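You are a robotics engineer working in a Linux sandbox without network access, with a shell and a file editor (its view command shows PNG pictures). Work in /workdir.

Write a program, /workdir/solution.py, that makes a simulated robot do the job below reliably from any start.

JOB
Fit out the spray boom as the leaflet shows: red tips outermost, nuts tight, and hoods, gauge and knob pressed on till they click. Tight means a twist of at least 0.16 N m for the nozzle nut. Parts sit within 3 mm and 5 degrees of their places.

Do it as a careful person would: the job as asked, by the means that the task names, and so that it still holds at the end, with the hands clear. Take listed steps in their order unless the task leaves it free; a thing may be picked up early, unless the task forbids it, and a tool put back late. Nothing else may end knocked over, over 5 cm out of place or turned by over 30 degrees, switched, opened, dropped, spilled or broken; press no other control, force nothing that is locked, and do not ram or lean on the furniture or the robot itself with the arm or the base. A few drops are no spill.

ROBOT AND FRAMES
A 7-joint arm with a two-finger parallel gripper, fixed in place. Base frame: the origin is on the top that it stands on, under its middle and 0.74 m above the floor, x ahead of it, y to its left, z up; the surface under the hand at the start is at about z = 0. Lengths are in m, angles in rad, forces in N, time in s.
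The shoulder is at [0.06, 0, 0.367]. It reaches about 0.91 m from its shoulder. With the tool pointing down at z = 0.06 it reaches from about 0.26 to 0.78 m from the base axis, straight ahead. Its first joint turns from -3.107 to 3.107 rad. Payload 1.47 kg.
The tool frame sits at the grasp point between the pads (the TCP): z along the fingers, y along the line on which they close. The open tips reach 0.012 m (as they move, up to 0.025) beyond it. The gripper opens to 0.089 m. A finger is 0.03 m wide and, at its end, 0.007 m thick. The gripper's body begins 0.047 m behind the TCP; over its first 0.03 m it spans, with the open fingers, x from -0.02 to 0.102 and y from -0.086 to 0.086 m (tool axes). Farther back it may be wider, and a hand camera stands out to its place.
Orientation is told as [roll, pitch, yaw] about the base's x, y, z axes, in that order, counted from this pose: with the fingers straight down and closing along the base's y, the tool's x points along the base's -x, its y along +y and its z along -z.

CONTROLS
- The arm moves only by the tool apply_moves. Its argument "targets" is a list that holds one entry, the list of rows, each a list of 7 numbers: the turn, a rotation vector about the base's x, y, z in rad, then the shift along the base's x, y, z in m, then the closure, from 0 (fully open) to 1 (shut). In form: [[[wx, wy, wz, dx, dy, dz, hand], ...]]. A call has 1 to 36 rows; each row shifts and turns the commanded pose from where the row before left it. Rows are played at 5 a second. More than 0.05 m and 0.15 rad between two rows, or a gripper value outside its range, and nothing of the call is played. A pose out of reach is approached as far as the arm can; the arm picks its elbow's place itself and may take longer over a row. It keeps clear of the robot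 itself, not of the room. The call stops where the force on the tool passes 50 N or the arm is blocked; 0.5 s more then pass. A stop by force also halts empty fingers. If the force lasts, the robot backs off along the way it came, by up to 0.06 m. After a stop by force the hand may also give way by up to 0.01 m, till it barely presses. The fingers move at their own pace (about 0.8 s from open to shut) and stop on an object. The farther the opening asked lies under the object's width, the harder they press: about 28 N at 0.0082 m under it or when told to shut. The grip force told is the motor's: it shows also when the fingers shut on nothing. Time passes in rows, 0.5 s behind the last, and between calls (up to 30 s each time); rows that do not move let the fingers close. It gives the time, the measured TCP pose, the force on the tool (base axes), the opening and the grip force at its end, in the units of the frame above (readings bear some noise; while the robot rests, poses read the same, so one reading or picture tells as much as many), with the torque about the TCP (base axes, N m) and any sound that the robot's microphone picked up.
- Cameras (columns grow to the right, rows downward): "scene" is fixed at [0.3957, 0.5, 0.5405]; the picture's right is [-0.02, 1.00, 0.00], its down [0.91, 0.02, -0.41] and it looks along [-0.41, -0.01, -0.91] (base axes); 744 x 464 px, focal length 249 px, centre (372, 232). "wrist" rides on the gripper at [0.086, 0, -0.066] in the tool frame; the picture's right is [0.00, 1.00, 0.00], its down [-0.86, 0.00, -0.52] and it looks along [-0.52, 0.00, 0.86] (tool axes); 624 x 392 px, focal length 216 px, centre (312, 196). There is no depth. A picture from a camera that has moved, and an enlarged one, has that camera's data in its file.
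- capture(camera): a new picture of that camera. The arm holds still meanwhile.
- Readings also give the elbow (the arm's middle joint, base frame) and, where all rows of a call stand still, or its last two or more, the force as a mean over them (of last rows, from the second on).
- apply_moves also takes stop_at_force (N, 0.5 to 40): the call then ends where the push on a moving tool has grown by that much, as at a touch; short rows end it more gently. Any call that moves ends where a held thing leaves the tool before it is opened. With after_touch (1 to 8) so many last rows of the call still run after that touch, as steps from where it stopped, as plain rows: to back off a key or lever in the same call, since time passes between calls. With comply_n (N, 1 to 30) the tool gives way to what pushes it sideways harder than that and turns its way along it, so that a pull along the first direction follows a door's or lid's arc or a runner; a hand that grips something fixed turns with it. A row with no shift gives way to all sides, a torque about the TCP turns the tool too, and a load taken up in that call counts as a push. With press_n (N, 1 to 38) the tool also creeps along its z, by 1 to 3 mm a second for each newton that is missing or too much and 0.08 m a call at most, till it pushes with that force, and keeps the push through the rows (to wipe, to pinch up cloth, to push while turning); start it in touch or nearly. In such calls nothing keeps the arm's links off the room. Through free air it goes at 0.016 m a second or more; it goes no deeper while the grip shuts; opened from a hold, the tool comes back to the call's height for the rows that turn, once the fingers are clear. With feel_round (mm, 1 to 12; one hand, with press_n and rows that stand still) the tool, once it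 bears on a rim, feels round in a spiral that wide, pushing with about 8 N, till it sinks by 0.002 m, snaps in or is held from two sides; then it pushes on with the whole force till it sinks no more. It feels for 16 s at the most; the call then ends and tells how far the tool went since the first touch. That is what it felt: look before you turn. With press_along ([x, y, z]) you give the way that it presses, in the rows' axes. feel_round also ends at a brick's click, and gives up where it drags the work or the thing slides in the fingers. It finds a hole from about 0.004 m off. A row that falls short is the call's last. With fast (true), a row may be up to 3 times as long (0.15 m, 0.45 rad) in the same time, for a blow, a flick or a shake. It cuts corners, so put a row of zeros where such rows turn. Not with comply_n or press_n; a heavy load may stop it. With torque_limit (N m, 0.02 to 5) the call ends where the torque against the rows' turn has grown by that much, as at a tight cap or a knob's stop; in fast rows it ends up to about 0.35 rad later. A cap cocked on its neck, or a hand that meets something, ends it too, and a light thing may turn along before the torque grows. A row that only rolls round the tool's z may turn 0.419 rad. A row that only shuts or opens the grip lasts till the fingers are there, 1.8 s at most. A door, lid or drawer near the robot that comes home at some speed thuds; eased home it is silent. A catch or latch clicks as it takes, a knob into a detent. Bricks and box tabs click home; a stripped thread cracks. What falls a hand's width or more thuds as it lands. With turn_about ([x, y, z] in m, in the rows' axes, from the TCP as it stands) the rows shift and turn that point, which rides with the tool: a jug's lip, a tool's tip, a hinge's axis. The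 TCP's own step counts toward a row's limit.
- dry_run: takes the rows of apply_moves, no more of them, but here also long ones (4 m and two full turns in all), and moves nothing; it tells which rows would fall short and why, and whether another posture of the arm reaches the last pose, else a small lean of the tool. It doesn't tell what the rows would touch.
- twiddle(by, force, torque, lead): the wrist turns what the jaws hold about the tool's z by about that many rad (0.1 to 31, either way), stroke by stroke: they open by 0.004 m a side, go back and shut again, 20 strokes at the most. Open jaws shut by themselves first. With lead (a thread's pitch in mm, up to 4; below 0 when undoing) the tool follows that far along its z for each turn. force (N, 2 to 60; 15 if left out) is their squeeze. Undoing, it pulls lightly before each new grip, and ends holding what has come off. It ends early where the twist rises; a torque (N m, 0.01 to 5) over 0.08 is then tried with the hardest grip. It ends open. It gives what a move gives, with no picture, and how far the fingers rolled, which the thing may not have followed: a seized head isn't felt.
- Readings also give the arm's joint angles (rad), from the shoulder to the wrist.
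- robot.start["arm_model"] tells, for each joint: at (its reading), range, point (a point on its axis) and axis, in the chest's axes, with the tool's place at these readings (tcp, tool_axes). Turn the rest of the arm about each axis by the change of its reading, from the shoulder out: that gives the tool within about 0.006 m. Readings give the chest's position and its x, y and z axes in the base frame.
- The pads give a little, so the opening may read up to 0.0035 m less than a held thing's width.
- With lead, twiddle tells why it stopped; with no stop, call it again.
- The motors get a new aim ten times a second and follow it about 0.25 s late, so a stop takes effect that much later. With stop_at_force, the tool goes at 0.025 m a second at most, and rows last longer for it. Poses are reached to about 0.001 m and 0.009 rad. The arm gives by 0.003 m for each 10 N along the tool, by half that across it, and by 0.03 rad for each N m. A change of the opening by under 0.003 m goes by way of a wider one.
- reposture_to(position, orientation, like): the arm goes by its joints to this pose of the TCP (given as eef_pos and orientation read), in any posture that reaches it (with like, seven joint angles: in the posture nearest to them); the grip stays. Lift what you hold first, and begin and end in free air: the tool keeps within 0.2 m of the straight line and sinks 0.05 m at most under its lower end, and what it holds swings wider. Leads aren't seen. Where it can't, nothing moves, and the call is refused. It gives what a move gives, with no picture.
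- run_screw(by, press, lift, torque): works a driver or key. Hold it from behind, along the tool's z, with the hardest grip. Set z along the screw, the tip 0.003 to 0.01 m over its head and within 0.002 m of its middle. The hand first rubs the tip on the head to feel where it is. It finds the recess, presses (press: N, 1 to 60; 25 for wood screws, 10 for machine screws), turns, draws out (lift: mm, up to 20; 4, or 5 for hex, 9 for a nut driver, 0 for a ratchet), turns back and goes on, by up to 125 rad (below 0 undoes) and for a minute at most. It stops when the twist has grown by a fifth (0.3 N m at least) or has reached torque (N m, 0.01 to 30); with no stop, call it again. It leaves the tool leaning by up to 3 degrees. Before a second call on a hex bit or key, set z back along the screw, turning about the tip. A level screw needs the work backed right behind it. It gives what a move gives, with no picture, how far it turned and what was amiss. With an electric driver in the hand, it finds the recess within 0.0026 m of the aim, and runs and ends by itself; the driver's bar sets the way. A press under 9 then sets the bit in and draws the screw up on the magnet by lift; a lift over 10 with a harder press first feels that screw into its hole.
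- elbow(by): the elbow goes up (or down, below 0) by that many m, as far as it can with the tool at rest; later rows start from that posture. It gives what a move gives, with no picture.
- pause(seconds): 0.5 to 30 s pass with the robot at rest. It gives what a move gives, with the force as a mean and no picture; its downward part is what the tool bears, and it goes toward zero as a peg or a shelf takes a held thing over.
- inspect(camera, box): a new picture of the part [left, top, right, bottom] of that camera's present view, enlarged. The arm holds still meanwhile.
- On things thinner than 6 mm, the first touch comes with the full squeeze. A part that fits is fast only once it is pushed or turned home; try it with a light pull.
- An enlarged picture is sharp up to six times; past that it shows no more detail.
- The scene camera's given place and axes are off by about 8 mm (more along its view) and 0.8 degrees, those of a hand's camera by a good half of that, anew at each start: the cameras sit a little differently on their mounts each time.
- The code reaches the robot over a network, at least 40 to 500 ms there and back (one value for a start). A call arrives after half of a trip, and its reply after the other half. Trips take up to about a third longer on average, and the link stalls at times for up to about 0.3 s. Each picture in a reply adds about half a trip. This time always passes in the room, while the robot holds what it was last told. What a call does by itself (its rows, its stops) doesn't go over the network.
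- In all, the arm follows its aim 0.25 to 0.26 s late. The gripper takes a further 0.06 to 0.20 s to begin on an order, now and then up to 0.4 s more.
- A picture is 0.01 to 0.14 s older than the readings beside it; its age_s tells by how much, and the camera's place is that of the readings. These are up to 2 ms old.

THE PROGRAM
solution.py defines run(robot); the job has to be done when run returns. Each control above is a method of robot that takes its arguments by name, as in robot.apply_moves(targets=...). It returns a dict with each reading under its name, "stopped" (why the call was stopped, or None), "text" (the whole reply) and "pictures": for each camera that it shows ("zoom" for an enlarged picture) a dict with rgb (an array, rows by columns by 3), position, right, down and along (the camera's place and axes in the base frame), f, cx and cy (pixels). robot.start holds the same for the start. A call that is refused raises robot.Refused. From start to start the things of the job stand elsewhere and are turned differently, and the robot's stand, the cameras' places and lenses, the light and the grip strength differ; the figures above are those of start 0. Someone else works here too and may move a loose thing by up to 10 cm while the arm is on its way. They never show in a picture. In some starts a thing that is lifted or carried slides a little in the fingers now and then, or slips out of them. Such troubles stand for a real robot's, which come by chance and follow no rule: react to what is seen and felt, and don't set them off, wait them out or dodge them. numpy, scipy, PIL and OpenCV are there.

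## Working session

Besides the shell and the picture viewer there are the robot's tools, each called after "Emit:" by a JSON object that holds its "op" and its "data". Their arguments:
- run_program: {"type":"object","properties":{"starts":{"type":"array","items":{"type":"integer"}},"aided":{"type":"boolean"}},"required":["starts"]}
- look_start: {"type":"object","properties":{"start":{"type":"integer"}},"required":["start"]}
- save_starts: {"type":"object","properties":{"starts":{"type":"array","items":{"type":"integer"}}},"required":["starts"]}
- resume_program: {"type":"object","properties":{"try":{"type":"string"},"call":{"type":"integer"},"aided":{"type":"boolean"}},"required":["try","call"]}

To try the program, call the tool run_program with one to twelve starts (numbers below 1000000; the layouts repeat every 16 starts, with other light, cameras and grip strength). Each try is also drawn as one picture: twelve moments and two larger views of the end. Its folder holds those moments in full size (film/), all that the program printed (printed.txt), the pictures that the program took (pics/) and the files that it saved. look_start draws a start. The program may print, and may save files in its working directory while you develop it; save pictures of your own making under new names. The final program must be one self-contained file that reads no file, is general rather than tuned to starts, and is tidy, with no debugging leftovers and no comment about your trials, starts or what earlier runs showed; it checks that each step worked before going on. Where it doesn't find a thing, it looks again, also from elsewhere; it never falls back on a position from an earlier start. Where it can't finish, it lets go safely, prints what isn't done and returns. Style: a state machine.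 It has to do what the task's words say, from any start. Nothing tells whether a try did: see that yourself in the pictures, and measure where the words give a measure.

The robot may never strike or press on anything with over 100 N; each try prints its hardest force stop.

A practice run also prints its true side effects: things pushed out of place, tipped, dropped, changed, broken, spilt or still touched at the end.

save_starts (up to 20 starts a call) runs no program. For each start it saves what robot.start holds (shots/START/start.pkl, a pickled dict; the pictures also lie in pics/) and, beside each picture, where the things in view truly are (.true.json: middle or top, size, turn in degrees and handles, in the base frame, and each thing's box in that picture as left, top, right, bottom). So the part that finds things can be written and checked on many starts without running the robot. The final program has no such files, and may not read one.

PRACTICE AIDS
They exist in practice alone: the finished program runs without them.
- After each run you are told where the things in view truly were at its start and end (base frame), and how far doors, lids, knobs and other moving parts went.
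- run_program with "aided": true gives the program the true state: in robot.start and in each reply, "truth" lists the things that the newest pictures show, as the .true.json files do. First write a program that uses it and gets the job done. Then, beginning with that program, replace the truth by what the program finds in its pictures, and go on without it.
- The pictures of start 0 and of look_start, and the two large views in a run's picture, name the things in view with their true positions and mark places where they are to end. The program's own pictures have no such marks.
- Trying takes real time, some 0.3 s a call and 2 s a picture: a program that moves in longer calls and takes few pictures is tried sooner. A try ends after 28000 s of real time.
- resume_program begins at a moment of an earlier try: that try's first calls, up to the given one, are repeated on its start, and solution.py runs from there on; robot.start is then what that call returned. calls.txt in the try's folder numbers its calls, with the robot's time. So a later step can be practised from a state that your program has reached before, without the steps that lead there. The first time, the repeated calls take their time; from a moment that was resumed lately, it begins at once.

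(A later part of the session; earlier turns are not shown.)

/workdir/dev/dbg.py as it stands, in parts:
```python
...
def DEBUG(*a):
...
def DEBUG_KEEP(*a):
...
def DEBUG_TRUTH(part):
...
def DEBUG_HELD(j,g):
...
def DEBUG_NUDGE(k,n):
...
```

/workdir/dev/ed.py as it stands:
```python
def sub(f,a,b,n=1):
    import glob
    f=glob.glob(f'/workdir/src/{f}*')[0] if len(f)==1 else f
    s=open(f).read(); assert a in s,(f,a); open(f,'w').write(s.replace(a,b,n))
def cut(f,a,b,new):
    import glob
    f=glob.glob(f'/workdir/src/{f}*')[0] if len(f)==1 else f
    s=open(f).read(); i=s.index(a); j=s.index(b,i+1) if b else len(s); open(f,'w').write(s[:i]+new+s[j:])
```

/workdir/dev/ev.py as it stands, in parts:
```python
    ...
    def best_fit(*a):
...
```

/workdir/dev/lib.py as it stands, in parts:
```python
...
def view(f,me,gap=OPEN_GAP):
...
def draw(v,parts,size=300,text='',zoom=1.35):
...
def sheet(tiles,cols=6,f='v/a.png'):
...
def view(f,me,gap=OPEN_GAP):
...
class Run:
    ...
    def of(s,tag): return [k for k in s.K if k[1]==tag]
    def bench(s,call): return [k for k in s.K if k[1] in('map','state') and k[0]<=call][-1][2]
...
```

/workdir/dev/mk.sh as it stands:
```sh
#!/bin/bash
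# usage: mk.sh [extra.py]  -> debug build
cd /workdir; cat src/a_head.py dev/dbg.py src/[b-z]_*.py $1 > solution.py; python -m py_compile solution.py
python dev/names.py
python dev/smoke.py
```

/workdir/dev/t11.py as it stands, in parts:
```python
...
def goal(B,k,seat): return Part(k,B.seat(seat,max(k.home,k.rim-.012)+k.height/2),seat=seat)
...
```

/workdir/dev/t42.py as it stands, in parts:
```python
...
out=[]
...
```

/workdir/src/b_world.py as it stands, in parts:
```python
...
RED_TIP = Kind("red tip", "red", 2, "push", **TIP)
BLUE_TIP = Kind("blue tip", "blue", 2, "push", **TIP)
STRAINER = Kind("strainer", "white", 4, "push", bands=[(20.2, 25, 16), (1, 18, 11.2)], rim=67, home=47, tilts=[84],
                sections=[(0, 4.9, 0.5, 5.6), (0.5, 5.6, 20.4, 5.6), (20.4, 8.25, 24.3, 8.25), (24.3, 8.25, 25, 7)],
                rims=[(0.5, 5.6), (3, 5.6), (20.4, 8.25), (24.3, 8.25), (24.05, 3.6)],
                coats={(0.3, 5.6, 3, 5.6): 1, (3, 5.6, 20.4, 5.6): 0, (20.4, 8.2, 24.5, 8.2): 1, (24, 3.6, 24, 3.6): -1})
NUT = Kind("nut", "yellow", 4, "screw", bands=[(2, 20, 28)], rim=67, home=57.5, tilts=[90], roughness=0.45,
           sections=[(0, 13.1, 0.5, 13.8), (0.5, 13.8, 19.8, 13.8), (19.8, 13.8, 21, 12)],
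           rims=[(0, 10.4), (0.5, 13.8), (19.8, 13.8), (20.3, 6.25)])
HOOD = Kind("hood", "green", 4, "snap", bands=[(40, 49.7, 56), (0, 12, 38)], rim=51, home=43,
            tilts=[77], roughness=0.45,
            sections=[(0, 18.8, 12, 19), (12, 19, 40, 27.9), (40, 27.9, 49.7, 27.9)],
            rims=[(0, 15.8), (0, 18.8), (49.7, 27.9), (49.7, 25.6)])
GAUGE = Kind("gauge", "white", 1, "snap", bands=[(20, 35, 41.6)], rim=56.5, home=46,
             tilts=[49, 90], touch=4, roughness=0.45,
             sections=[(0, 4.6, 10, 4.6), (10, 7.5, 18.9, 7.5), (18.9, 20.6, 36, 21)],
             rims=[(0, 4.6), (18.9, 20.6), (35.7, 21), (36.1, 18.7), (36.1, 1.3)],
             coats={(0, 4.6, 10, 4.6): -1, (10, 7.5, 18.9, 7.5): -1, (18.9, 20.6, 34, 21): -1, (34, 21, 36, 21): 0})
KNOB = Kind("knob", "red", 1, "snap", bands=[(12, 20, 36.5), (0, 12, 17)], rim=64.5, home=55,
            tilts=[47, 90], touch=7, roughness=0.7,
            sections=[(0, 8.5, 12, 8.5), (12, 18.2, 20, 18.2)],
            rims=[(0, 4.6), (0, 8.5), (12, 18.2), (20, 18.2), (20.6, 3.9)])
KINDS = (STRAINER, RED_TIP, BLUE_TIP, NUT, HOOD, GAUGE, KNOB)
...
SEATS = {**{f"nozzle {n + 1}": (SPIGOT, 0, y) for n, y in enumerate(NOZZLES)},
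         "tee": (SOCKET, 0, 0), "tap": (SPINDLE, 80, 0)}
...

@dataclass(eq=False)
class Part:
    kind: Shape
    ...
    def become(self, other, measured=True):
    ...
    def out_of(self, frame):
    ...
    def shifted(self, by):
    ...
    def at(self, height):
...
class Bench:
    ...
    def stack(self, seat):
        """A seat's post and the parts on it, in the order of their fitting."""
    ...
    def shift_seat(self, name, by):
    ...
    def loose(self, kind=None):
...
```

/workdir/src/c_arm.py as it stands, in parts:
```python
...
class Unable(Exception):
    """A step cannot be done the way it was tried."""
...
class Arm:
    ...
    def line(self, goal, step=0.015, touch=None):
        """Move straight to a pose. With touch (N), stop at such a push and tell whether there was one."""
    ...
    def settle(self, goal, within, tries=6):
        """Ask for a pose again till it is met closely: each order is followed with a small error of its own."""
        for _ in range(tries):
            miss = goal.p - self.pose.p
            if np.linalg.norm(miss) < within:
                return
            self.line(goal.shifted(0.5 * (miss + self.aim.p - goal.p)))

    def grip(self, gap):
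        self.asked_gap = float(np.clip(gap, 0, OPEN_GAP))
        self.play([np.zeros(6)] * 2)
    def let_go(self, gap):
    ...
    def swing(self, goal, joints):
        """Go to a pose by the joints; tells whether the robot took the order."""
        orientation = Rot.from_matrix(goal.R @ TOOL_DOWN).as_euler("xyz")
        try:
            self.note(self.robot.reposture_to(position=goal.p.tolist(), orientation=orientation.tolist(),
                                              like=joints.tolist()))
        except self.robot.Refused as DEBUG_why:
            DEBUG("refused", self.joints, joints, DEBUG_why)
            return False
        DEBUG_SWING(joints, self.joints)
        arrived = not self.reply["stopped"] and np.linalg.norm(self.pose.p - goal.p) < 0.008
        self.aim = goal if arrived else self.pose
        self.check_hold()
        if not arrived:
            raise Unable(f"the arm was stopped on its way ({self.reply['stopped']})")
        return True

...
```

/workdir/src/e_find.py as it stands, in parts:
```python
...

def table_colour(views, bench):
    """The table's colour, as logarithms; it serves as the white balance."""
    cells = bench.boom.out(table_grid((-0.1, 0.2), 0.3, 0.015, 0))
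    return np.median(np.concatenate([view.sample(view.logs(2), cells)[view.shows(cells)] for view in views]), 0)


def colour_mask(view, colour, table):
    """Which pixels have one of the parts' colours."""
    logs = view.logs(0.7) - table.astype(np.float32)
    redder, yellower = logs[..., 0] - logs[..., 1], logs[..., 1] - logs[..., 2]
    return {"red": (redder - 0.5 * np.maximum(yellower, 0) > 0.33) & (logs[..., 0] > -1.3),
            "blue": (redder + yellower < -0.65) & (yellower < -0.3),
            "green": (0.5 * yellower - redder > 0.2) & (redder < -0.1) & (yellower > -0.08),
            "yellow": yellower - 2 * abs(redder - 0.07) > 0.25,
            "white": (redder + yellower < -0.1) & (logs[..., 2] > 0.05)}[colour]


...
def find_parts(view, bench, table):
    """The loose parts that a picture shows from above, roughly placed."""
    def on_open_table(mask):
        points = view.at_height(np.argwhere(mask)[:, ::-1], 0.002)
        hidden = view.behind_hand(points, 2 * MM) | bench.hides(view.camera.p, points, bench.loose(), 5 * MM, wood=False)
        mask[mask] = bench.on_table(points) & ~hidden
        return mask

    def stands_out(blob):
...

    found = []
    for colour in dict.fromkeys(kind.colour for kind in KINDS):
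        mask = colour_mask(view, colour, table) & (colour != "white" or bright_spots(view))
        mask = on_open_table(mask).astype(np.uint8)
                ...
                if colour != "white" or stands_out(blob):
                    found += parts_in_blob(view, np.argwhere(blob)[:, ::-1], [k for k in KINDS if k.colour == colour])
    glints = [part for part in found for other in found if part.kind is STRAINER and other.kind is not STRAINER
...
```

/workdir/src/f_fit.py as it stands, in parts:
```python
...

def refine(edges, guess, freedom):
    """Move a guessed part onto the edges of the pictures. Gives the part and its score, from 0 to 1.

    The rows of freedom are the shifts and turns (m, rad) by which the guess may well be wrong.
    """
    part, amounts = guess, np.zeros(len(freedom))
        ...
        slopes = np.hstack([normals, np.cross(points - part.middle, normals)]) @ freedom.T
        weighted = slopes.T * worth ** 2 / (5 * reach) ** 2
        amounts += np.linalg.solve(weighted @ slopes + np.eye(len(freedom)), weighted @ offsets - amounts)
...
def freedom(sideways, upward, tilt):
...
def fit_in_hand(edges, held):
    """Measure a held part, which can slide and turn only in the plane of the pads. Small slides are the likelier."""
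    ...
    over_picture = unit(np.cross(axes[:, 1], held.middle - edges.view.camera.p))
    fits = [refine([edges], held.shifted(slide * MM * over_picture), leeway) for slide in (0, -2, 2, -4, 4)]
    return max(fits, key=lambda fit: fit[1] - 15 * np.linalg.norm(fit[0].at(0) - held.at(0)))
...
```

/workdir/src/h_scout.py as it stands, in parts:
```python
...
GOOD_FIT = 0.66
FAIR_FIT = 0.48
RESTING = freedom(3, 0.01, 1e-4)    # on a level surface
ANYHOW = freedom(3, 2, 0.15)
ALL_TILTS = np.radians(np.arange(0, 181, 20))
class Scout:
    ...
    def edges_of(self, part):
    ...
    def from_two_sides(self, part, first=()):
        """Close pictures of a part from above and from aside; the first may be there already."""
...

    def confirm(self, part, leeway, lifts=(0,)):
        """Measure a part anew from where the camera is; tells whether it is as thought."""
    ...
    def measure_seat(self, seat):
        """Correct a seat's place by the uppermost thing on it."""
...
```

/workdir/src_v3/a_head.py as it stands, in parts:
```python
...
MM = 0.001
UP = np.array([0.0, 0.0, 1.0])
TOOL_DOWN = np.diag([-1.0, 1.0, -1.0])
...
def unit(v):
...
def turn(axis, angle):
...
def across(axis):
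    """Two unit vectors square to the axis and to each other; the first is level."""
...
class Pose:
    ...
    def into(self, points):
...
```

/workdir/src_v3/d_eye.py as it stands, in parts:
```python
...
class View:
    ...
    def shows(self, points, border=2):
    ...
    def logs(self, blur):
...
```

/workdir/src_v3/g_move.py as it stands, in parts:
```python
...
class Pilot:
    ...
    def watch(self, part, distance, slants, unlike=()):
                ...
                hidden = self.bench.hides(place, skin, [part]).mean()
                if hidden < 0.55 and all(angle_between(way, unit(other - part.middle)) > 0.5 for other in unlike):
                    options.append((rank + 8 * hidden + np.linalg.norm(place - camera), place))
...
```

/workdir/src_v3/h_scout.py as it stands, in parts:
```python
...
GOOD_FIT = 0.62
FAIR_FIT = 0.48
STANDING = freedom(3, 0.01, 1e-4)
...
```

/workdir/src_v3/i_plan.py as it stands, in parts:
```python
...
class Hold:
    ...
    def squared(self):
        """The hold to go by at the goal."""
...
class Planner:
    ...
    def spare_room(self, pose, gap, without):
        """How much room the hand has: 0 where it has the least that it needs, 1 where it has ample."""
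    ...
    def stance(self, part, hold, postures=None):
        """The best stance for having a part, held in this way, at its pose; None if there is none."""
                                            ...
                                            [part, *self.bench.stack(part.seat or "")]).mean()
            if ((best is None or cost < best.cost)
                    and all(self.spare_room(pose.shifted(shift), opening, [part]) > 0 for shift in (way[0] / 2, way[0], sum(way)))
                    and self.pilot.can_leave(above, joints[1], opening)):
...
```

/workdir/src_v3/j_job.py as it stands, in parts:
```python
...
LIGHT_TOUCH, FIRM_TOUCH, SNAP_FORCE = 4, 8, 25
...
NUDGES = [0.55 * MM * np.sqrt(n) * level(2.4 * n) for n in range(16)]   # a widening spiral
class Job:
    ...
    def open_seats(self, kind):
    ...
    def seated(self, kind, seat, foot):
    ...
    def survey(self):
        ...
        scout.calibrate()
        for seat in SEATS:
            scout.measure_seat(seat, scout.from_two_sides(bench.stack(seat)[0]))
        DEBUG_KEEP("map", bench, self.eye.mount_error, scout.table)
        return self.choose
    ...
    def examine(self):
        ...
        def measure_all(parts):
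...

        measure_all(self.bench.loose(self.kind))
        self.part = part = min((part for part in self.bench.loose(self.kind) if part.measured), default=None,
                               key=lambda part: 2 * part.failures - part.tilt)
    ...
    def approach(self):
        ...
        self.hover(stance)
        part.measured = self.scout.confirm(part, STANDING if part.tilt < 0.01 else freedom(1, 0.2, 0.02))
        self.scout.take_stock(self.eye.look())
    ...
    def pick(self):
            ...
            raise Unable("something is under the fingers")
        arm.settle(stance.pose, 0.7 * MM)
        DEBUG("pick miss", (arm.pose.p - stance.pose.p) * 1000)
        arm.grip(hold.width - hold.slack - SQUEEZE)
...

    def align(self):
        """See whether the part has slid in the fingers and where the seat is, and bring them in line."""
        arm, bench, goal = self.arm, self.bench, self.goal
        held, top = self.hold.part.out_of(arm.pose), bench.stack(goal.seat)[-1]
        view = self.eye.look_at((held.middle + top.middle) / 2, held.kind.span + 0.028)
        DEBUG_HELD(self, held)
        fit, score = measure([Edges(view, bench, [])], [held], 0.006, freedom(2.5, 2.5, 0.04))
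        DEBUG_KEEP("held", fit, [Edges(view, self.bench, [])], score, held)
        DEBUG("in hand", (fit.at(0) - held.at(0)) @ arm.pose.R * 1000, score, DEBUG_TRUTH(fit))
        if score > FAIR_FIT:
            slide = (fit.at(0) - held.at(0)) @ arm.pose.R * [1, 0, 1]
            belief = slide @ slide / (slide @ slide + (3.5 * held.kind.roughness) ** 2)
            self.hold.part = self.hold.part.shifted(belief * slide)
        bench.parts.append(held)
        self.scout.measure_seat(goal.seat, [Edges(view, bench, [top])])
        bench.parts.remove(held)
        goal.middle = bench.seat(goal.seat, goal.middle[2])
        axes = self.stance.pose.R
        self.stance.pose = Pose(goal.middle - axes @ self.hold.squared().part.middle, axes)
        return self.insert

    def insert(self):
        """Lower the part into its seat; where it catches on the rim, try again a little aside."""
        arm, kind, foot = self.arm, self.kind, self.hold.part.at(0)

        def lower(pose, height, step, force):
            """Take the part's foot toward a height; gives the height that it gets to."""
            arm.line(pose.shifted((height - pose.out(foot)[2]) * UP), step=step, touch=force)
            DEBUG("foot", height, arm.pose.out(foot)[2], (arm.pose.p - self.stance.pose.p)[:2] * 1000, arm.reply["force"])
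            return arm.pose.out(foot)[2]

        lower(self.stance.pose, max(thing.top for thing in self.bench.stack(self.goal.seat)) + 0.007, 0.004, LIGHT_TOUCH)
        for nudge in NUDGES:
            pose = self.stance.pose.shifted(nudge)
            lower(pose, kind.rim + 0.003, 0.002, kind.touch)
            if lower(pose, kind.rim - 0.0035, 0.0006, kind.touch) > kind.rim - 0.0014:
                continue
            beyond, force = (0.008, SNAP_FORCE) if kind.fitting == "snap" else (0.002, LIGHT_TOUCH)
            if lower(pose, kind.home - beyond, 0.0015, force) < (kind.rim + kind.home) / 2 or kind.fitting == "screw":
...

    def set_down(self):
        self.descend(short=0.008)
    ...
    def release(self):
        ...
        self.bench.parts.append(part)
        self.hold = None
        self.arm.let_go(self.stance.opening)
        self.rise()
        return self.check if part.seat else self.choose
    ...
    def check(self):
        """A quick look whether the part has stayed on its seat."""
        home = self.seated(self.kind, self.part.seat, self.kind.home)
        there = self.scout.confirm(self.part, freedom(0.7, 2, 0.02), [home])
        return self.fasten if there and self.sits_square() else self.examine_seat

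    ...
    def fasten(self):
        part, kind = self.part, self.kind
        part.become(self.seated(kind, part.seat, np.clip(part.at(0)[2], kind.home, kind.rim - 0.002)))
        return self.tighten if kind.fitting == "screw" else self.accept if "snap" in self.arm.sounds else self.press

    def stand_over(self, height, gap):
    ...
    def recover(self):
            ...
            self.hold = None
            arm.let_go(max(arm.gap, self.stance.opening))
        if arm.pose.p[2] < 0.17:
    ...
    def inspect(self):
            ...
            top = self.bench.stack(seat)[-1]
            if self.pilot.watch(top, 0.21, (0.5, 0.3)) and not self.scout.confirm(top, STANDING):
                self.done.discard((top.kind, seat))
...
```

```bash
cd /workdir && export OMP_NUM_THREADS=1 OPENBLAS_NUM_THREADS=1 && cat > /tmp/e.py <<'EOF'
import sys; sys.path.insert(0,'dev')
from ed import *
sub('f','def refine(edges, guess, freedom):','def refine(edges, guess, freedom, doubt=1.5):')
sub('f','''by which the guess may well be wrong.
''','''by which the guess may well be wrong;
    the greater the doubt, the less the edges count against the guess.
''')
sub('f','(5 * reach) ** 2','(doubt * reach) ** 2')
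sub('f','over_picture), leeway) for slide','over_picture), leeway, doubt=5) for slide')
# job
sub('j','scout.measure_seat(seat, scout.from_two_sides(bench.stack(seat)[0]))','scout.measure_seat(seat)')
sub('j','self.scout.confirm(part, STANDING if part.tilt < 0.01 else freedom(1, 0.2, 0.02))','self.scout.confirm(part, RESTING)')
EOF
python /tmp/e.py; cat dev/lg.sh dev/drops.py dev/t44.py dev/lib.py; ls -d */ | head -30; ls runs 2>/dev/null | tail
```

```text
#!/bin/bash
# lg.sh run from to [exclude-regex]
awk -v a=$2 -v b=$3 '{n=substr($1,2)+0} n>=a&&n<=b' /workdir/runs/$1/log.txt | grep -Ev "${4:-^$}" | sed -E 's/^\[([0-9]+) [0-9]+\]/\1/; s/ +/ /g' | cut -c1-${W:-170}
import sys,re
# one line per drop: what followed until the next accept
for d in sys.argv[1:]:
    print('#####',d); cur=None
    for l in open(f'runs/{d}/log.txt'):
        m=re.match(r'\[(\d+) \d+\] (.*)',l)
        if not m: continue
        c,t=m.groups()
        if t.startswith('TESTDROP'):
            if cur: print(*cur)
            cur=[c,'DROP',t.split('[')[0][9:].strip()+':']; continue
        ev=None
        if t.startswith('PLAN'):
            k=re.search(r'tilt (\S+) slant (\S+)',t); ev=f"P{c}({t[5:8]} {k[1]} s{k[2]}{' R' if '-> [' in t else ''})"
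        elif t.startswith('TROUBLE'): ev='T('+re.search(r"\(['\"](.{0,32})",t)[1].split("'")[0].replace('the ','')+')'
        elif t.startswith('!!') and 'relocate' not in t and 'held off' not in t: ev=t.split()[1]
        elif t=='== search': ev='S'
        if ev:
            if not cur: cur=[c,'-']
            cur.append(ev)
        if cur and (t=='== accept' or 'GIVE' in t):
            if cur[1]=='DROP' or len(cur)>3: print(*cur,'OK' if 'accept' in t else '',c)
            cur=None
from ev import *
R=pickle.load(open('/tmp/ev.pkl','rb')); G=collections.defaultdict(list)
for c in R:
    if abs(c['truth'][1]-tilt(c['guess'][1]))>10: continue
    if c['d'] not in RUNS: RUNS[c['d']]=Run(c['d'])
    T=RUNS[c['d']].pic[c['views'][0]][4]
    d=(c['truth'][0]-c['guess'][0])*1e3; f=(c['new'][0]-c['guess'][0])*1e3
    G[c['kind']].append((np.hypot(*d[:2]),np.hypot(*(d-f)[:2])))
    if np.linalg.norm(d)>1.7 and len(sys.argv)>1: print(c['d'][5:],c['call'],c['kind'],'true',(d@T.R).round(1),'fit',(f@T.R).round(1),'down',(-T.R[2]).round(1))
for k,v in G.items(): print(k,'none',np.percentile(np.array(v)[:,0],[50,90,100]).round(1),'fit',np.percentile(np.array(v)[:,1],[50,90,100]).round(1))
import sys,glob,json,pickle,os,time
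sys.path.insert(0,'/workdir/dev')
from pio import load,save
_src=sorted(glob.glob('/workdir/src/*.py'))
for _f in [_src[0],'/workdir/dev/dbg.py']+_src[1:]:
    exec(compile(open(_f).read(),_f,'exec'),globals())
def start(n): return pickle.load(open(f'/workdir/shots/{n}/start.pkl','rb'))
def yaw_of(f): return np.arctan2(f.R[1,0],f.R[0,0])
NAMES={'gauze strainer':STRAINER,'red spray tip':RED_TIP,'blue spray tip':BLUE_TIP,'nozzle nut':NUT,'drift hood':HOOD,'pressure gauge':GAUGE}
def truth(n):
    out=[]
    for d in os.listdir('/workdir/shots'):
        if int(d)%16!=n%16: continue
        for f in glob.glob(f'/workdir/shots/{d}/pics/*.true.json'):
            for t in json.load(open(f))['things']:
                k=NAMES.get(t['name'],KNOB if 'knob' in t['name'] else None)
                if k and not any(p.kind is k and np.linalg.norm(p.middle-t['centre'])<.004 for p in out):
                    p=Part(k,np.array(t['centre'])); p.t=t; out.append(p)
    return out
class Fake:
    Refused=KeyError
    def __init__(s,n): s.start=start(n)
_e=Eye(Fake(0),Arm(Fake(0)))
def view(f,me,gap=OPEN_GAP):
    _e.mount_error=me; v=_e.view_of(load(f)); v.gap=gap; return v
def survey(d):
    c=np.load(d+'/cal.npy'); return [view(f,c[:6]) for f in sorted(glob.glob(d+'/pics/*wrist.png'))],Pose.on_table(*c[6:]),c[:6]
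SURVEYS={int(x[:-8].split('start')[1]):x[:-8] for x in sorted(glob.glob('/workdir/runs/01[01]_*/cal.npy'))}
def draw(v,parts,size=300,text='',zoom=1.35):
    p=parts[0]; c=v.pixels(p.middle); h=zoom*p.kind.span*v.f/v.camera.into(p.middle)[2]; k=size/2/h
    im=cv2.warpAffine(v.rgb,np.array([[k,0,size/2-k*c[0]],[0,k,size/2-k*c[1]]]),(size,size),flags=cv2.INTER_CUBIC)
    im=(255*(im/255.)**.75).astype('u1')
    for p,col in zip(parts,[(255,0,255),(0,255,255)]):
        for u in (v.pixels(outline(p,v.camera.p)[0])-c)*k+size/2: cv2.circle(im,tuple((u*16).round().astype(int).tolist()),10,col,-1,cv2.LINE_AA,4)
    cv2.putText(im,text,(2,13),0,.45,(0,0,0),3); cv2.putText(im,text,(2,13),0,.45,(255,255,0)); return im
def sheet(tiles,cols=6,f='v/a.png'):
    tiles=tiles+[tiles[0]*0]*(-len(tiles)%cols); save(f,np.vstack([np.hstack(tiles[i:i+cols]) for i in range(0,len(tiles),cols)]))
def unplain(x):
    if isinstance(x,list): return [unplain(y) for y in x]
    if isinstance(x,dict):
        if 'kind' in x: return Part(globals()[x['kind']],x['middle'],x['axis'],x['seat'])
        if 'R' in x: return Pose(x['p'],x['R'])
        if 'boom' in x:
            b=Bench(); b.boom,b.leaflet,b.parts=unplain(x['boom']),unplain(x['leaflet']),unplain(x['parts']); return b
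    return x
def keep(d):
    out=[]
    with open(d+'/keep.pkl','rb') as f:
        while True:
            try: out.append(unplain(list(pickle.load(f))))
            except EOFError: return out
def pics(d): return [None]+sorted([f for f in glob.glob(d+'/pics/*.png') if '/000_' not in f],key=lambda f:int(os.path.basename(f).split('_')[0]))
def kname(k): return [n for n,v in globals().items() if v is k][0]

def view(f,me,gap=OPEN_GAP):
    p=load(f); c=camera_of(p); return View(p,c,me,_e.tool_for(c),gap)
class Run:
    def __init__(s,d):
        s.d=d; s.K=keep(d); s.P=pics(d); s.pic={k[2]:k for k in s.K if k[1]=='pic'}
        m=[k for k in s.K if k[1]=='map'][0]; s.B,s.me,s.table=m[2:5]
    def view(s,n):
        k=s.pic[n]; v=View(load(s.P[n]),k[3],s.me,k[4],k[5]); t=k[6] or []
        v.truth=t.get('things',[]) if isinstance(t,dict) else t; v.n=n; v.call=k[0]; return v
    def of(s,tag): return [k for k in s.K if k[1]==tag]
    def bench(s,call): return [k for k in s.K if k[1] in('map','state') and k[0]<=call][-1][2]
def job(n,B):
    n=[m for m in (n,n%16) if os.path.exists(f'/workdir/shots/{m}')][0]
    j=Job(Fake(n)); j.bench.__dict__.update(B.__dict__)
    for p in j.bench.parts: p.measured=True
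    return j
__pycache__/
dev/
pics/
runs/
shots/
src/
src_v1/
src_v2/
src_v3/
start0/
v/
024_start134
024_start135
024_start140
024_start141
025_start128
025_start130
025_start131
025_start134
025_start135
025_start140
```

```bash
cd /workdir && grep -n "50 N\|force on" runs/025_start130/log.txt runs/017_start97/log.txt | cut -c1-250; ls runs | tr '\n' ' '; df -h /workdir | tail -1
```

```text
runs/025_start130/log.txt:243:[316 444]   > apply_moves stopped in row 13: the force on the tool passed its limit at 50 N (the readings are from after the stop); the commanded pose is now the measured one None
004_start0 005_start0 006_start0 007_start0 007_start6 008_start0 009_start0 010_start4 010_start9 011_start16 011_start17 011_start18 011_start19 011_start21 011_start22 011_start23 011_start24 011_start26 011_start27 011_start30 011_start31 013_start0 013_start19 013_start36 013_start37 013_start38 013_start41 013_start43 013_start46 014_start0 014_start38 014_start7 015_start7 016_start9 017_start100 017_start101 017_start103 017_start104 017_start105 017_start107 017_start110 017_start111 017_start96 017_start97 017_start98 017_start99 018_start118 018_start120 018_start121 018_start122 019_start121 020_start121 021_start121 022_start121 023_start118 023_start121 024_start122 024_start128 024_start130 024_start131 024_start134 024_start135 024_start140 024_start141 025_start128 025_start130 025_start131 025_start134 025_start135 025_start140 /dev/vda        252G  3.4G   78G   5% /
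```

```bash
cd /workdir && dev/lg.sh 025_start130 268 324; sed -n '315,318p' runs/025_start130/calls.txt | cut -c1-400
```

```text
271 proud 0.2849 [0.1, 0.3, 0.4]
272 == accept
272 == choose
272 STEP strainer ['nozzle 1'] 1
272 == examine
272 == plan
272 plan strainer 0.0838
272 PLAN strainer -> nozzle 1 tilt 1->0 slant 0 foot [ 0. 0. 18.6] hc 0.04 lean 1 play 12 cost 0.04
272 == approach
277 fit strainer 1 [0.3222 0.2906 0.0115] 0.5545 err [ 2.2 1.6 -1.5] tilt 2/0
278 == pick
279 pick miss [ 0.0847 -0.311 0.0921]
280 gap 0.0161 0.016 [-0.1153 -0.511 0.1921]
281 == carry
284 == align
285 HELD true-guess (tool) [-2.3 -0.5 -0.9] tilt 1
285 !! held off strainer [-2.3 -0.5 -0.9] 1
285 in hand [-5.6939 0.2005 0.5608] 0.7494 err [-2.4 0.6 -1.5] tilt 5/1
285 fit post 1 [ 0.2827 -0.1132 0.054 ] 0.6792 
285 seat nozzle 1 [-0.1737 -0.0017 -0.0001]
285 == insert
286 foot 0.074 0.0739 [ 0.2122 -0.487 ] [0.0, -0.6, -0.9]
287 foot 0.07 0.0697 [0.2122 0.513 ] [0.1, -0.2, 0.0]
288 foot 0.0635 0.0653 [-0.4878 -0.287 ] [0.7, 0.8, -0.3]
289 foot 0.045 0.0651 [ 0.0122 -0.087 ] [-0.2, 0.5, -0.4]
290 foot 0.07 0.0707 [0.2122 0.813 ] [0.2, 0.5, 0.9]
291 foot 0.0635 0.065 [0.0122 0.813 ] [0.9, -0.2, 0.5]
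292 foot 0.045 0.065 [0.0122 0.713 ] [-1.0, 0.4, 0.2]
293 foot 0.07 0.0704 [ 0.6122 -1.087 ] [-0.4, -0.3, 0.1]
294 foot 0.0635 0.0652 [ 0.5122 -0.587 ] [-0.1, -0.4, 0.3]
295 foot 0.045 0.0652 [ 0.4122 -0.587 ] [0.7, -1.1, 0.8]
296 foot 0.07 0.07 [0.8122 0.413 ] [0.1, -1.3, -0.3]
297 foot 0.0635 0.065 [0.7122 1.013 ] [0.9, 0.5, 1.2]
298 foot 0.045 0.065 [0.9122 0.613 ] [-0.5, -0.4, 0.6]
299 foot 0.07 0.0695 [-0.7878 0.213 ] [-0.7, -0.3, -0.1]
300 foot 0.0635 0.0649 [-0.3878 -0.087 ] [1.0, 0.2, -0.3]
301 foot 0.045 0.0649 [-0.5878 -0.387 ] [0.4, -0.2, 0.4]
302 foot 0.07 0.0692 [ 1.5122 -0.987 ] [-0.6, 0.1, -0.7]
303 foot 0.0635 0.0649 [ 0.6122 -0.587 ] [0.7, 0.9, 1.1]
304 foot 0.045 0.0649 [ 0.8122 -0.787 ] [0.4, 0.7, -0.5]
305 foot 0.07 0.0697 [-0.1878 1.113 ] [-0.1, 0.4, 0.4]
306 foot 0.0635 0.0647 [-0.4878 1.513 ] [-0.5, -0.3, 0.7]
307 foot 0.045 0.0642 [-0.8878 1.513 ] [-1.1, -0.2, -0.4]
308 foot 0.07 0.0705 [-0.4878 -1.487 ] [0.9, -0.7, 1.0]
309 foot 0.0635 0.0652 [-0.8878 -0.787 ] [-0.1, 0.2, 0.3]
310 foot 0.045 0.0652 [-0.6878 -0.887 ] [-0.2, -0.2, 1.2]
311 foot 0.07 0.0693 [1.8122 1.613 ] [0.5, 0.3, -0.1]
312 foot 0.0635 0.0651 [1.2122 0.313 ] [-0.2, 0.6, 0.6]
313 foot 0.045 0.0651 [1.2122 0.313 ] [-0.1, -0.2, 0.3]
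314 foot 0.07 0.0694 [-1.4878 0.513 ] [0.7, 0.8, 0.3]
315 foot 0.0635 0.0626 [-1.8878 1.413 ] [1.1, -0.2, 0.2]
316 > apply_moves stopped in row 13: the force on the tool passed its limit at 50 N (the readings are from after the stop); the commanded pose is now the measured one Non
316 foot 0.045 0.0478 [-1.9878 0.813 ] [0.8, 1.3, 2.7]
316 !! nudges strainer 9
316 == release
318 == check
319 fit strainer 1 [ 0.2848 -0.1143 0.0617] 0.6261 err [ 0.8 -0.3 1.7] tilt 1/0
319 judge [ 1.9454 -1.0881 -17.7891] 0.6618
319 == fasten
319 == press
315 440.6 s apply_moves
316 443.9 s apply_moves
317 445.3 s apply_moves
318 446.9 s apply_moves
```

```bash
cd /workdir && cat > /tmp/e.py <<'EOF'
import sys; sys.path.insert(0,'dev')
from ed import *
cut('h','    def confirm(self','XXXX' and None,'''    def confirm(self, part, leeway, lifts=(0,), least=FAIR_FIT):
        """Measure a part anew from where the camera is; tells whether it is as thought."""
        fit, score = self.best_fit([self.edges_of(part)], [part], leeway, 0.002, lifts)
        if score > least:
            part.become(fit)
        return score > least

    def measure_seats(self, seats):
        """Correct the places of those seats that are in doubt, by the uppermost thing on each."""
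        for seat in seats:
            post, top = self.bench.stack(seat)[0], self.bench.stack(seat)[-1]
            if not post.measured:
                fit, score = self.best_fit(self.from_two_sides(top), [top], RESTING, 0.002)
                DEBUG("seat", seat, (fit.middle - top.middle) * 1000)
                post.measured = score > FAIR_FIT
                self.bench.shift_seat(seat, post.measured * (fit.middle - top.middle))
''')
sub('h','ANYHOW = ','SEATED = freedom(0.5, 2, 0.01)\nANYHOW = ')
sub('h','FAIR_FIT = 0.48\n','FAIR_FIT = 0.48\nFAINT_FIT = 0.38    # enough for a part that the fingers half cover\n')
sub('j','''        for seat in SEATS:
            scout.measure_seat(seat)
''','''        scout.measure_seats(SEATS)
''')
sub('j','''        measure_all(self.bench.loose(self.kind))
''','''        self.scout.measure_seats(self.open_seats(self.kind))
        measure_all(self.bench.loose(self.kind))
''')
cut('j','    def align(self)','    def set_down','''    def align(self):
        """See whether the part has slid in the fingers, and bring it in line with its seat."""
        tool, axes = self.arm.pose, self.stance.pose.R
        held = self.hold.part.out_of(tool)
        fit, score = fit_in_hand(DEBUG_edges := self.scout.edges_of(held), held)
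        DEBUG_HELD(self, held)
        DEBUG_KEEP("held", fit, [DEBUG_edges], score, held)
        DEBUG("in hand", (fit.at(0) - held.at(0)) @ tool.R * 1000, score, DEBUG_TRUTH(fit))
        if score > FAINT_FIT:
            self.hold.part = self.hold.part.shifted((fit.at(0) - held.at(0)) @ tool.R * [1, 0, 1])
        self.stance.pose = Pose(self.goal.middle - axes @ self.hold.squared().part.middle, axes)
        return self.insert

    def insert(self):
        """Lower the part into its seat; where it catches on the rim, try again a little aside."""
        arm, kind, foot, depth = self.arm, self.kind, self.hold.part.at(0), self.goal.at(0)[2]

        def lower(pose, height, step, force):
            """Take the part's foot toward a height; gives the height that it gets to."""
            arm.line(pose.shifted((height - pose.out(foot)[2]) * UP), step=step, touch=force)
            DEBUG("foot", height, arm.pose.out(foot)[2], (arm.pose.p - self.stance.pose.p)[:2] * 1000, arm.reply["force"])
            return arm.pose.out(foot)[2]

        along_pads = across(self.stance.pose.R[:, 1])[0]
        lower(self.stance.pose, max(thing.top for thing in self.bench.stack(self.goal.seat)) + 0.007, 0.004, LIGHT_TOUCH)
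        for nudge in NUDGES:
            pose = self.stance.pose.shifted(nudge + 0.5 * (nudge @ along_pads) * along_pads)
            lower(pose, kind.rim + 0.003, 0.002, kind.touch)
            if lower(pose, kind.rim - 0.0035, 0.0006, kind.touch) > kind.rim - 0.0014:
                continue
            beyond, force = (0.008, SNAP_FORCE) if kind.fitting == "snap" else (0.002, LIGHT_TOUCH)
            if lower(pose, depth - beyond, 0.001, force) < (kind.rim + depth) / 2 or kind.fitting == "screw":
                DEBUG_NUDGE(kind, nudge)
                return self.release
        self.bench.stack(self.goal.seat)[0].measured = False
        raise Unable("the part does not go in")

''')
cut('j','        home = self.seated(self.kind, self.part.seat, self.kind.home)','        return self.fasten if there','''        part, kind = self.part, self.kind
        part.become(self.seated(kind, part.seat, kind.home))
        there = self.scout.confirm(part, SEATED, np.arange(0, kind.rim - kind.home + 0.002, MM), GOOD_FIT)
''')
sub('j','self.scout.confirm(top, STANDING)','self.scout.confirm(top, SEATED)')
sub('j','''        arm.settle(stance.pose, 0.7 * MM)
''','''        arm.settle(stance.pose, 0.7 * MM)
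''')
sub('c','''            self.line(goal.shifted(0.5 * (miss + self.aim.p - goal.p)))
''','''            self.line(goal.shifted(0.5 * (miss + self.aim.p - goal.p)))
        if np.linalg.norm(goal.p - self.pose.p) > 3 * within:
            raise Unable("something holds the hand off")
''')
sub('c','''        orientation = Rot.from_matrix(goal.R @ TOOL_DOWN).as_euler("xyz")
''','')
sub('c','''orientation=orientation.tolist(),
                                              like=joints.tolist()))''','''orientation=orientation_of(goal.R),
                                              like=joints.tolist()))''')
sub('a','''@dataclass
class Pose''','''def orientation_of(axes):
    """Roll, pitch and yaw for a tool's axes."""
    R = axes @ TOOL_DOWN
    yaw = np.arctan2(R[1, 0], R[0, 0])
    R = turn(UP, -yaw) @ R
    return [float(np.arctan2(-R[1, 2], R[1, 1])), float(np.arctan2(-R[2, 0], R[0, 0])), float(yaw)]


@dataclass
class Pose''')
sub('j','arm.let_go(max(arm.gap, self.stance.opening))','arm.let_go(max(arm.gap, self.hold.width + 0.006))')
sub('j','''            self.hold = None
            arm.let_go(max(arm.gap, self.hold.width + 0.006))
''','''            arm.let_go(max(arm.gap, self.hold.width + 0.006))
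            self.hold = None
''')
sub('g','if hidden < 0.55 and all(','if hidden < 0.9 and all(')
sub('i','''            if ((best is None or cost < best.cost)
''','''            if ((best is None or cost < best.cost) and self.spare_room(pose, hold.width, [part]) > 0
''')
EOF
python /tmp/e.py; cat dev/t42.py dev/smoke.py; python dev/drops.py 025_start128 025_start130 025_start131 025_start135 025_start140 | grep -v OK | cut -c1-260
```

```text
from lib import *
import lib,io,contextlib
out=[]
for d in sys.argv[1:]:
    r=Run('runs/'+d); n=int(d.split('start')[1]); S=r.of('state'); seen=set(); line=[]
    for a,b in zip(S,S[1:]):
        if len(a[5]) in seen: continue
        seen.add(len(a[5]))
        j=job(n,a[2]); j.done={STEPS[i] for i in a[5]}
        j.kind=next((k for k in LEAFLET if j.open_seats(k)),None)
        if not j.kind: continue
        fits=[k[2] for k in r.of('fit') if a[0]<=k[0]<=b[0] and k[2].kind is j.kind and k[4]>.5]
        for p in j.bench.loose(j.kind):
            near=[f for f in fits if np.linalg.norm(f.middle-p.middle)<.02]
            if near: p.become(near[-1])
        if not j.bench.loose(j.kind): continue
        j.part=min(j.bench.loose(j.kind),key=lambda p:-p.tilt)
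        t=time.time()
        with contextlib.redirect_stdout(io.StringIO()):
            try: j.plan(); pl=j.planner.stance(j.goal,j.hold.squared()); res=f"{j.stance.cost+j.hold.cost+pl.cost:.1f}"+('' if j.goal.seat else 'R')+('S' if max(abs(j.stance.joints[6]),abs(pl.joints[6]))>2.76 else '')
            except Unable: res='NONE'
        t=time.time()-t
        line.append(j.kind.name[0]+res+(f"({t:.0f}s)" if t>2.5 else ''))
    print(d,*line,flush=True)
import runpy,pickle,os
os.makedirs('/tmp/smoke',exist_ok=True); os.chdir('/tmp/smoke')
class Stop(BaseException): pass
class R:
    class Refused(Exception): pass
    start=pickle.load(open('/workdir/shots/0/start.pkl','rb'))
    def apply_moves(s,**k): raise Stop
try: runpy.run_path('/workdir/solution.py')['run'](R())
except Stop: print('smoke ok')
##### 025_start128
111 - P111(str 3->0 s12)
124 DROP strainer: T(test drop) S P139(str 82->0 s72) T(part does not go in) P210(str 62->0 s42) T(part has slipped out of ) forget not S P288(str 85->0 s96) T(part does not go in) GIVE  368
375 - P375(str 84->0 s54)
534 - P534(red 0->0 s0)
593 - P593(blu 0->0 s0)
855 - forget P855(nut 0->0 s0)
914 - P914(nut 0->0 s12)
927 DROP nut: T(test drop) P940(nut 0->0 s0) T(part does not go in) P1002(nut 0->0 s0) T(part does not go in) P1065(nut 0->0 s0) T(part does not go in) P1127(nut 0->0 s0) T(part does not go in) GIVE  1182
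1189 - P1189(nut 0->0 s0) T(part does not go in) P1252(nut 0->0 s0) T(part does not go in) P1313(nut 0->0 s0) T(part does not go in) P1376(nut 0->0 s0) T(part does not go in) P1439(nut 0->0 s0) T(part does not go in) GIVE  1497
1520 - P1520(hoo 0->0 s0)
1565 - P1565(gau 0->0 s0)
1576 DROP gauge: T(test drop) S P1589(gau 49->0 s-42) nudges forget not S S GIVE  1880
1887 - P1887(kno 0->0 s0)
##### 025_start130
108 - P108(str 2->0 s0)
173 - P173(str 1->0 s0) changed forget P189(str 2->0 s0)
347 - P347(red 0->0 s-6)
471 - P471(blu 0->0 s0) T(arm did not get there (None)) P483(blu 0->0 s0)
626 - P626(nut 0->0 s0)
689 - P689(nut 0->0 s0)
790 - P790(nut 0->0 s0) T(part does not go in) P853(nut 0->0 s0) T(part does not go in) P915(nut 0->0 s0) T(part does not go in) P977(nut 0->0 s0) T(part does not go in) P1039(nut 0->0 s0) T(part does not go in) GIVE  1095
1125 - P1125(hoo 0->0 s18)
1162 - P1162(hoo 0->0 s0)
1270 - P1270(gau 0->0 s0)
1322 - P1322(kno 0->0 s0)
##### 025_start131
116 - P116(str 2->0 s0)
187 - P187(str 1->0 s0)
328 - P328(red 0->0 s0)
423 - P423(blu 0->0 s-12)
436 DROP blue tip: T(test drop) S T(no place to look from) T(no place to look from) T(no place to look from) T(no place to look from) GIVE  445
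445 - T(no place to look from) T(no place to look from) T(no place to look from) T(no place to look from) T(no place to look from) GIVE  445
469 - P469(nut 0->0 s0) T(part has slipped out of ) P485(nut 0->0 s0)
542 - P542(nut 0->0 s-18)
630 - P630(hoo 0->0 s0)
670 - P670(hoo 0->0 s0)
706 - P706(gau 0->0 s0)
763 - P763(kno 0->0 s0)
777 DROP knob: T(test drop) not P787(kno 17->0 s-12) changed forget T(no way to grip part) P811(kno 25->0 s0) forget not S forget GIVE  854
##### 025_start135
111 - P111(str 1->0 s0)
176 - P176(str 1->0 s0)
307 - P307(red 0->0 s0)
320 DROP red tip: T(test drop) S T(no place to look from) T(no place to look from) T(no place to look from) T(no place to look from) GIVE  327
327 - T(no place to look from) T(no place to look from) T(no place to look from) T(no place to look from) T(no place to look from) GIVE  327
341 - P341(blu 0->0 s0)
484 - P484(nut 0->0 s0)
536 - P536(nut 0->0 s-6)
623 - P623(hoo 0->0 s-6)
651 - P651(hoo 0->0 s0)
701 - P701(gau 0->0 s0)
759 - P759(kno 0->0 s0)
##### 025_start140
112 - P112(str 3->0 s-6)
178 - P178(str 0->0 s0)
189 DROP strainer: T(test drop) forget not S P209(str 17->0 s-18) changed P222(str 4->0 s0) changed P235(str 5->0 s0) changed P248(str 5->0 s0) changed P261(str 18->0 s-18) changed P274(str 1->0 s0) changed GIVE  280
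287 - P287(str 5->0 s0) changed P300(str 22->0 s-18) changed P313(str 6->0 s0) changed P326(str 4->0 s0) changed P340(str 1->0 s0) changed P353(str 1->0 s0) changed P366(str 37->0 s-36) changed P380(str 1->0 s0) T(part is not between fing) GIVE  394
401 - P401(str 0->0 s0) T(part is not between fing) forget P414(str 111->0 s-66) T(part does not go in) P499(str 1->0 s0) forget not P528(str 83->0 s78) T(part does not go in) P596(str 82->0 s-66) changed P616(str 79->0 s-66) T(part does not go in) GIVE  675
689 - P689(blu 0->0 s0)
759 - P759(nut 0->0 s0)
851 - P851(hoo 0->0 s0)
893 - P893(gau 0->0 s-18)
942 - P942(kno 0->0 s0)
```

```bash
cd /workdir && export OMP_NUM_THREADS=1 OPENBLAS_NUM_THREADS=1 && dev/mk.sh && cat > dev/t45.py <<'EOF'
from lib import *
tiles=[]
for d in sorted(glob.glob('runs/02[45]_*')):
    try: r=Run(d)
    except Exception as e: continue
    k=0
    for n,p in r.pic.items():
        t=p[6] or []; t=t.get('things',[]) if isinstance(t,dict) else t
        g=[x for x in t if 'gauge' in x['name'] and 'centre' in x and x['tilt']>20 and x['centre'][2]<.05]
        if g and n<len(r.P) and 'wrist' in r.P[n]:
            v=r.view(n); c=np.array(g[0]['centre'])
            if unit(v.camera.p-c)[2]>.75 and v.shows(c,20) and k<6:
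                k+=1
                f=[q for q in find_parts(v,r.bench(p[0]),r.table) if np.linalg.norm(q.middle-c)<.04]
                tiles.append(draw(v,[Part(GAUGE,c)][:1],200,f"{d[-3:]} {n} t{g[0]['tilt']} {[q.kind.name[:3] for q in f]}",2.5))
print(len(tiles)); sheet(tiles[:30],6)
EOF
python dev/t45.py
```

```text
smoke ok
2
```

View /workdir/v/a.png

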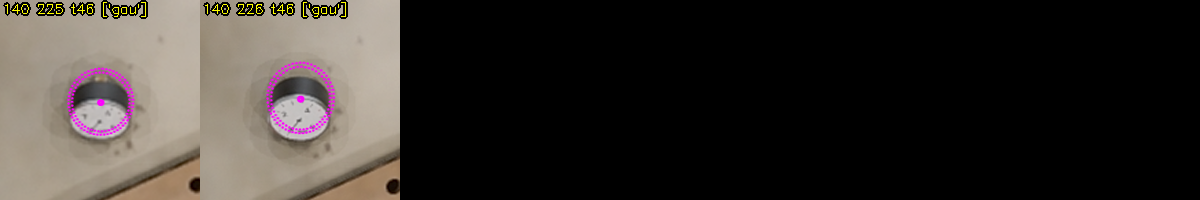

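```bash
cd /workdir && export OMP_NUM_THREADS=1 OPENBLAS_NUM_THREADS=1 && ls runs/025_start128 && dev/lg.sh 025_start128 1576 1700 'foot|search' | head -50; python - <<'EOF'
import sys; sys.path.insert(0,'dev')
from lib import *
r=Run('runs/025_start128'); last=None
print(len(r.P),len(r.pic))
for n,p in r.pic.items():
    t=p[6] or []; t=t.get('things',[]) if isinstance(t,dict) else t
    g=[x for x in t if 'gauge' in x['name'] and 'centre' in x]
    if g and p[0]>1570 and (g[0]['centre'],g[0]['tilt'])!=last:
        last=(g[0]['centre'],g[0]['tilt']); print(n,p[0],last,r.B.boom.into(np.array(last[0])))
EOF
```

```text
calls.txt
film
film.png
keep.pkl
log.txt
pics
printed.txt
solution.py
1576 TESTDROP gauge [-0.0194 -0.0732 0.1707]
1578 TROUBLE Unable('test drop') [0.3109 0.2064 0.1709] 0.0342
1578 == recover
1579 == choose
1579 STEP gauge ['tee'] 3
1582 == examine
1589 fit gauge 2 [0.2743 0.1662 0.03 ] 0.2875 
1589 fit gauge 2 [0.2729 0.1711 0.0208] 0.4937 
1589 == plan
1589 plan gauge 2.4613
1589 == approach
1594 fit gauge 1 [0.2715 0.1732 0.0208] 0.5661 
1595 == pick
1597 pick miss [-0.2359 -0.36 -0.0918]
1598 gap 0.0415 0.0416 [-0.4359 0.14 -0.0918]
1600 == carry
1601 refused [ 0.368 0.033 -0.068 3.067 -0.848 -0.18 -0.876] [ 0.8075 -0.2199 -0.0003 2.2949 -0.0002 1.0667 -0.1346] it found no way there; nothing moved
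1602 refused [ 0.368 0.033 -0.068 3.067 -0.848 -0.18 -0.876] [ 0.5878 -0.0935 -0.0342 2.681 -0.4241 0.4433 -0.5053] it found no way there; nothing moved
1608 == align
1609 in hand [ 4.7995 -0.4452 -2.6297] 0.5285 
1609 fit post 1 [0.3293 0.2782 0.0487] 0.5197 
1609 seat tee [-0.6536 -1.3988 -0. ]
1609 == insert
1627 !! nudges gauge 7
1627 == release
1629 == check
1630 fit gauge 1 [0.3263 0.2813 0.0646] 0.0564 
1630 == examine_seat
1636 fit gauge 2 [0.3327 0.2797 0.0681] 0.1004 
1636 fit gauge 2 [0.3354 0.2728 0.0647] 0.1536 
1636 !! forget gauge [0.329 0.277 0.065]
1636 !! not seated gauge
1636 == choose
1636 STEP gauge ['tee'] 4
349 348
```

```bash
cd /workdir && export OMP_NUM_THREADS=1 OPENBLAS_NUM_THREADS=1 && python - <<'EOF'
import sys; sys.path.insert(0,'dev')
from lib import *
r=Run('runs/025_start128'); tiles=[]
for n,p in r.pic.items():
    if 1579<p[0]<1642: 
        im=cv2.resize(r.view(n).rgb,(312,196),interpolation=cv2.INTER_AREA); cv2.putText(im,f"{n} {p[0]}",(2,13),0,.45,(255,255,0)); tiles.append(im)
sheet(tiles,4)
EOF
```

```text
(no output)
```

View /workdir/v/a.png

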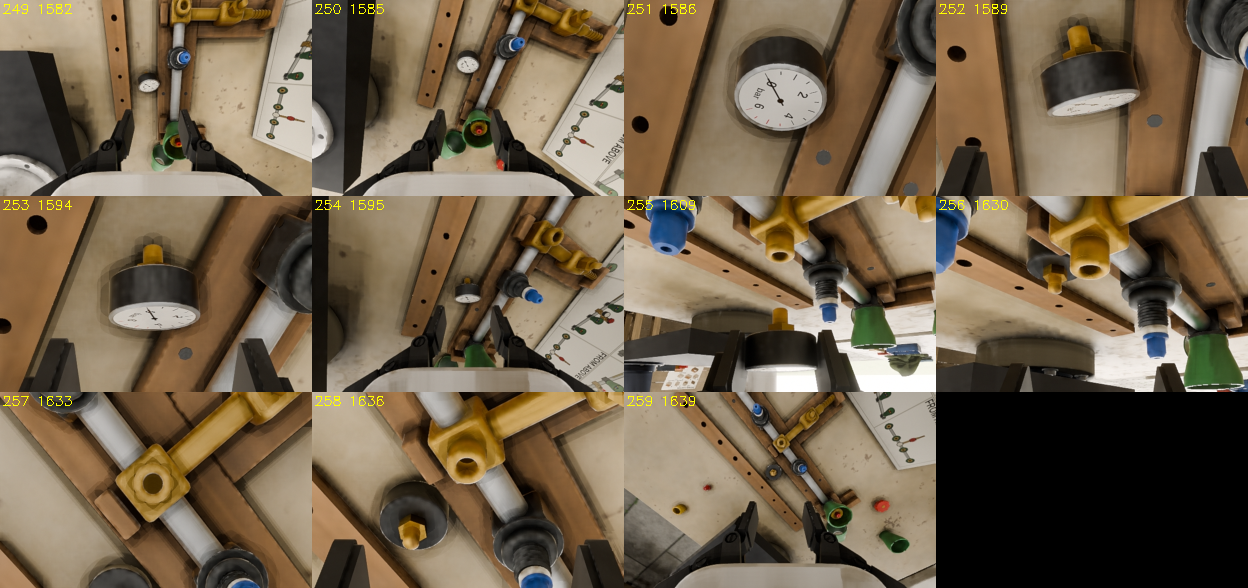

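```bash
cd /workdir && export OMP_NUM_THREADS=1 OPENBLAS_NUM_THREADS=1 && cat > /tmp/e.py <<'EOF'
import sys; sys.path.insert(0,'dev')
from ed import *
sub('e','''            "white": (redder + yellower < -0.1) & (logs[..., 2] > 0.05)}[colour]''','''            "white": (redder + yellower < -0.1) & (logs[..., 2] > 0.05),
            "black": (redder + yellower < -0.05) & (redder > -0.15) & (logs[..., 0] < -0.55)}[colour]''')
sub('e','''    for colour in dict.fromkeys(kind.colour for kind in KINDS):
''','''    for colour, kinds in SHOWING.items():
''')
sub('e','[k for k in KINDS if k.colour == colour])','kinds)')
sub('e','''def table_colour(''','''SHOWING = {"white": [STRAINER, GAUGE], "red": [RED_TIP, KNOB], "blue": [BLUE_TIP], "yellow": [NUT], "green": [HOOD],
           "black": [GAUGE]}


def table_colour(''')
EOF
python /tmp/e.py; cat > dev/t46.py <<'EOF'
from lib import *
import lib
lib.SHOWING={"black":[GAUGE]}
tiles=[]; tot=0
for d in sorted(glob.glob('runs/025_*')+glob.glob('runs/01[78]_*')):
    try: r=Run(d)
    except Exception as e: continue
    k=0
    for n,p in r.pic.items():
        if n<len(r.P) and 'wrist' in r.P[n]:
            v=r.view(n); tot+=1
            B=r.bench(max(p[0],r.of('map')[0][0]))
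            for q in find_parts(v,B,r.table):
                k+=1
                if k<4: tiles.append(draw(v,[q],160,f"{d[-3:]} {n}",2.5))
    print(d[5:],k,end='; ')
print(tot,len(tiles)); sheet(tiles[:48],8)
EOF
time python dev/t46.py
```

```text
017_start100 0; 017_start101 0; 017_start103 0; 017_start104 0; 017_start105 0; 017_start107 0; 017_start110 0; 017_start111 0; 017_start96 0; 017_start97 0; 017_start98 0; 017_start99 0; 018_start118 0; 018_start120 1; 018_start121 0; 018_start122 0; 025_start128 14; 025_start130 0; 025_start131 0; 025_start134 0; 025_start135 0; 025_start140 1; 1392 5
real	2m13.020s
user	2m5.015s
sys	0m4.584s
```

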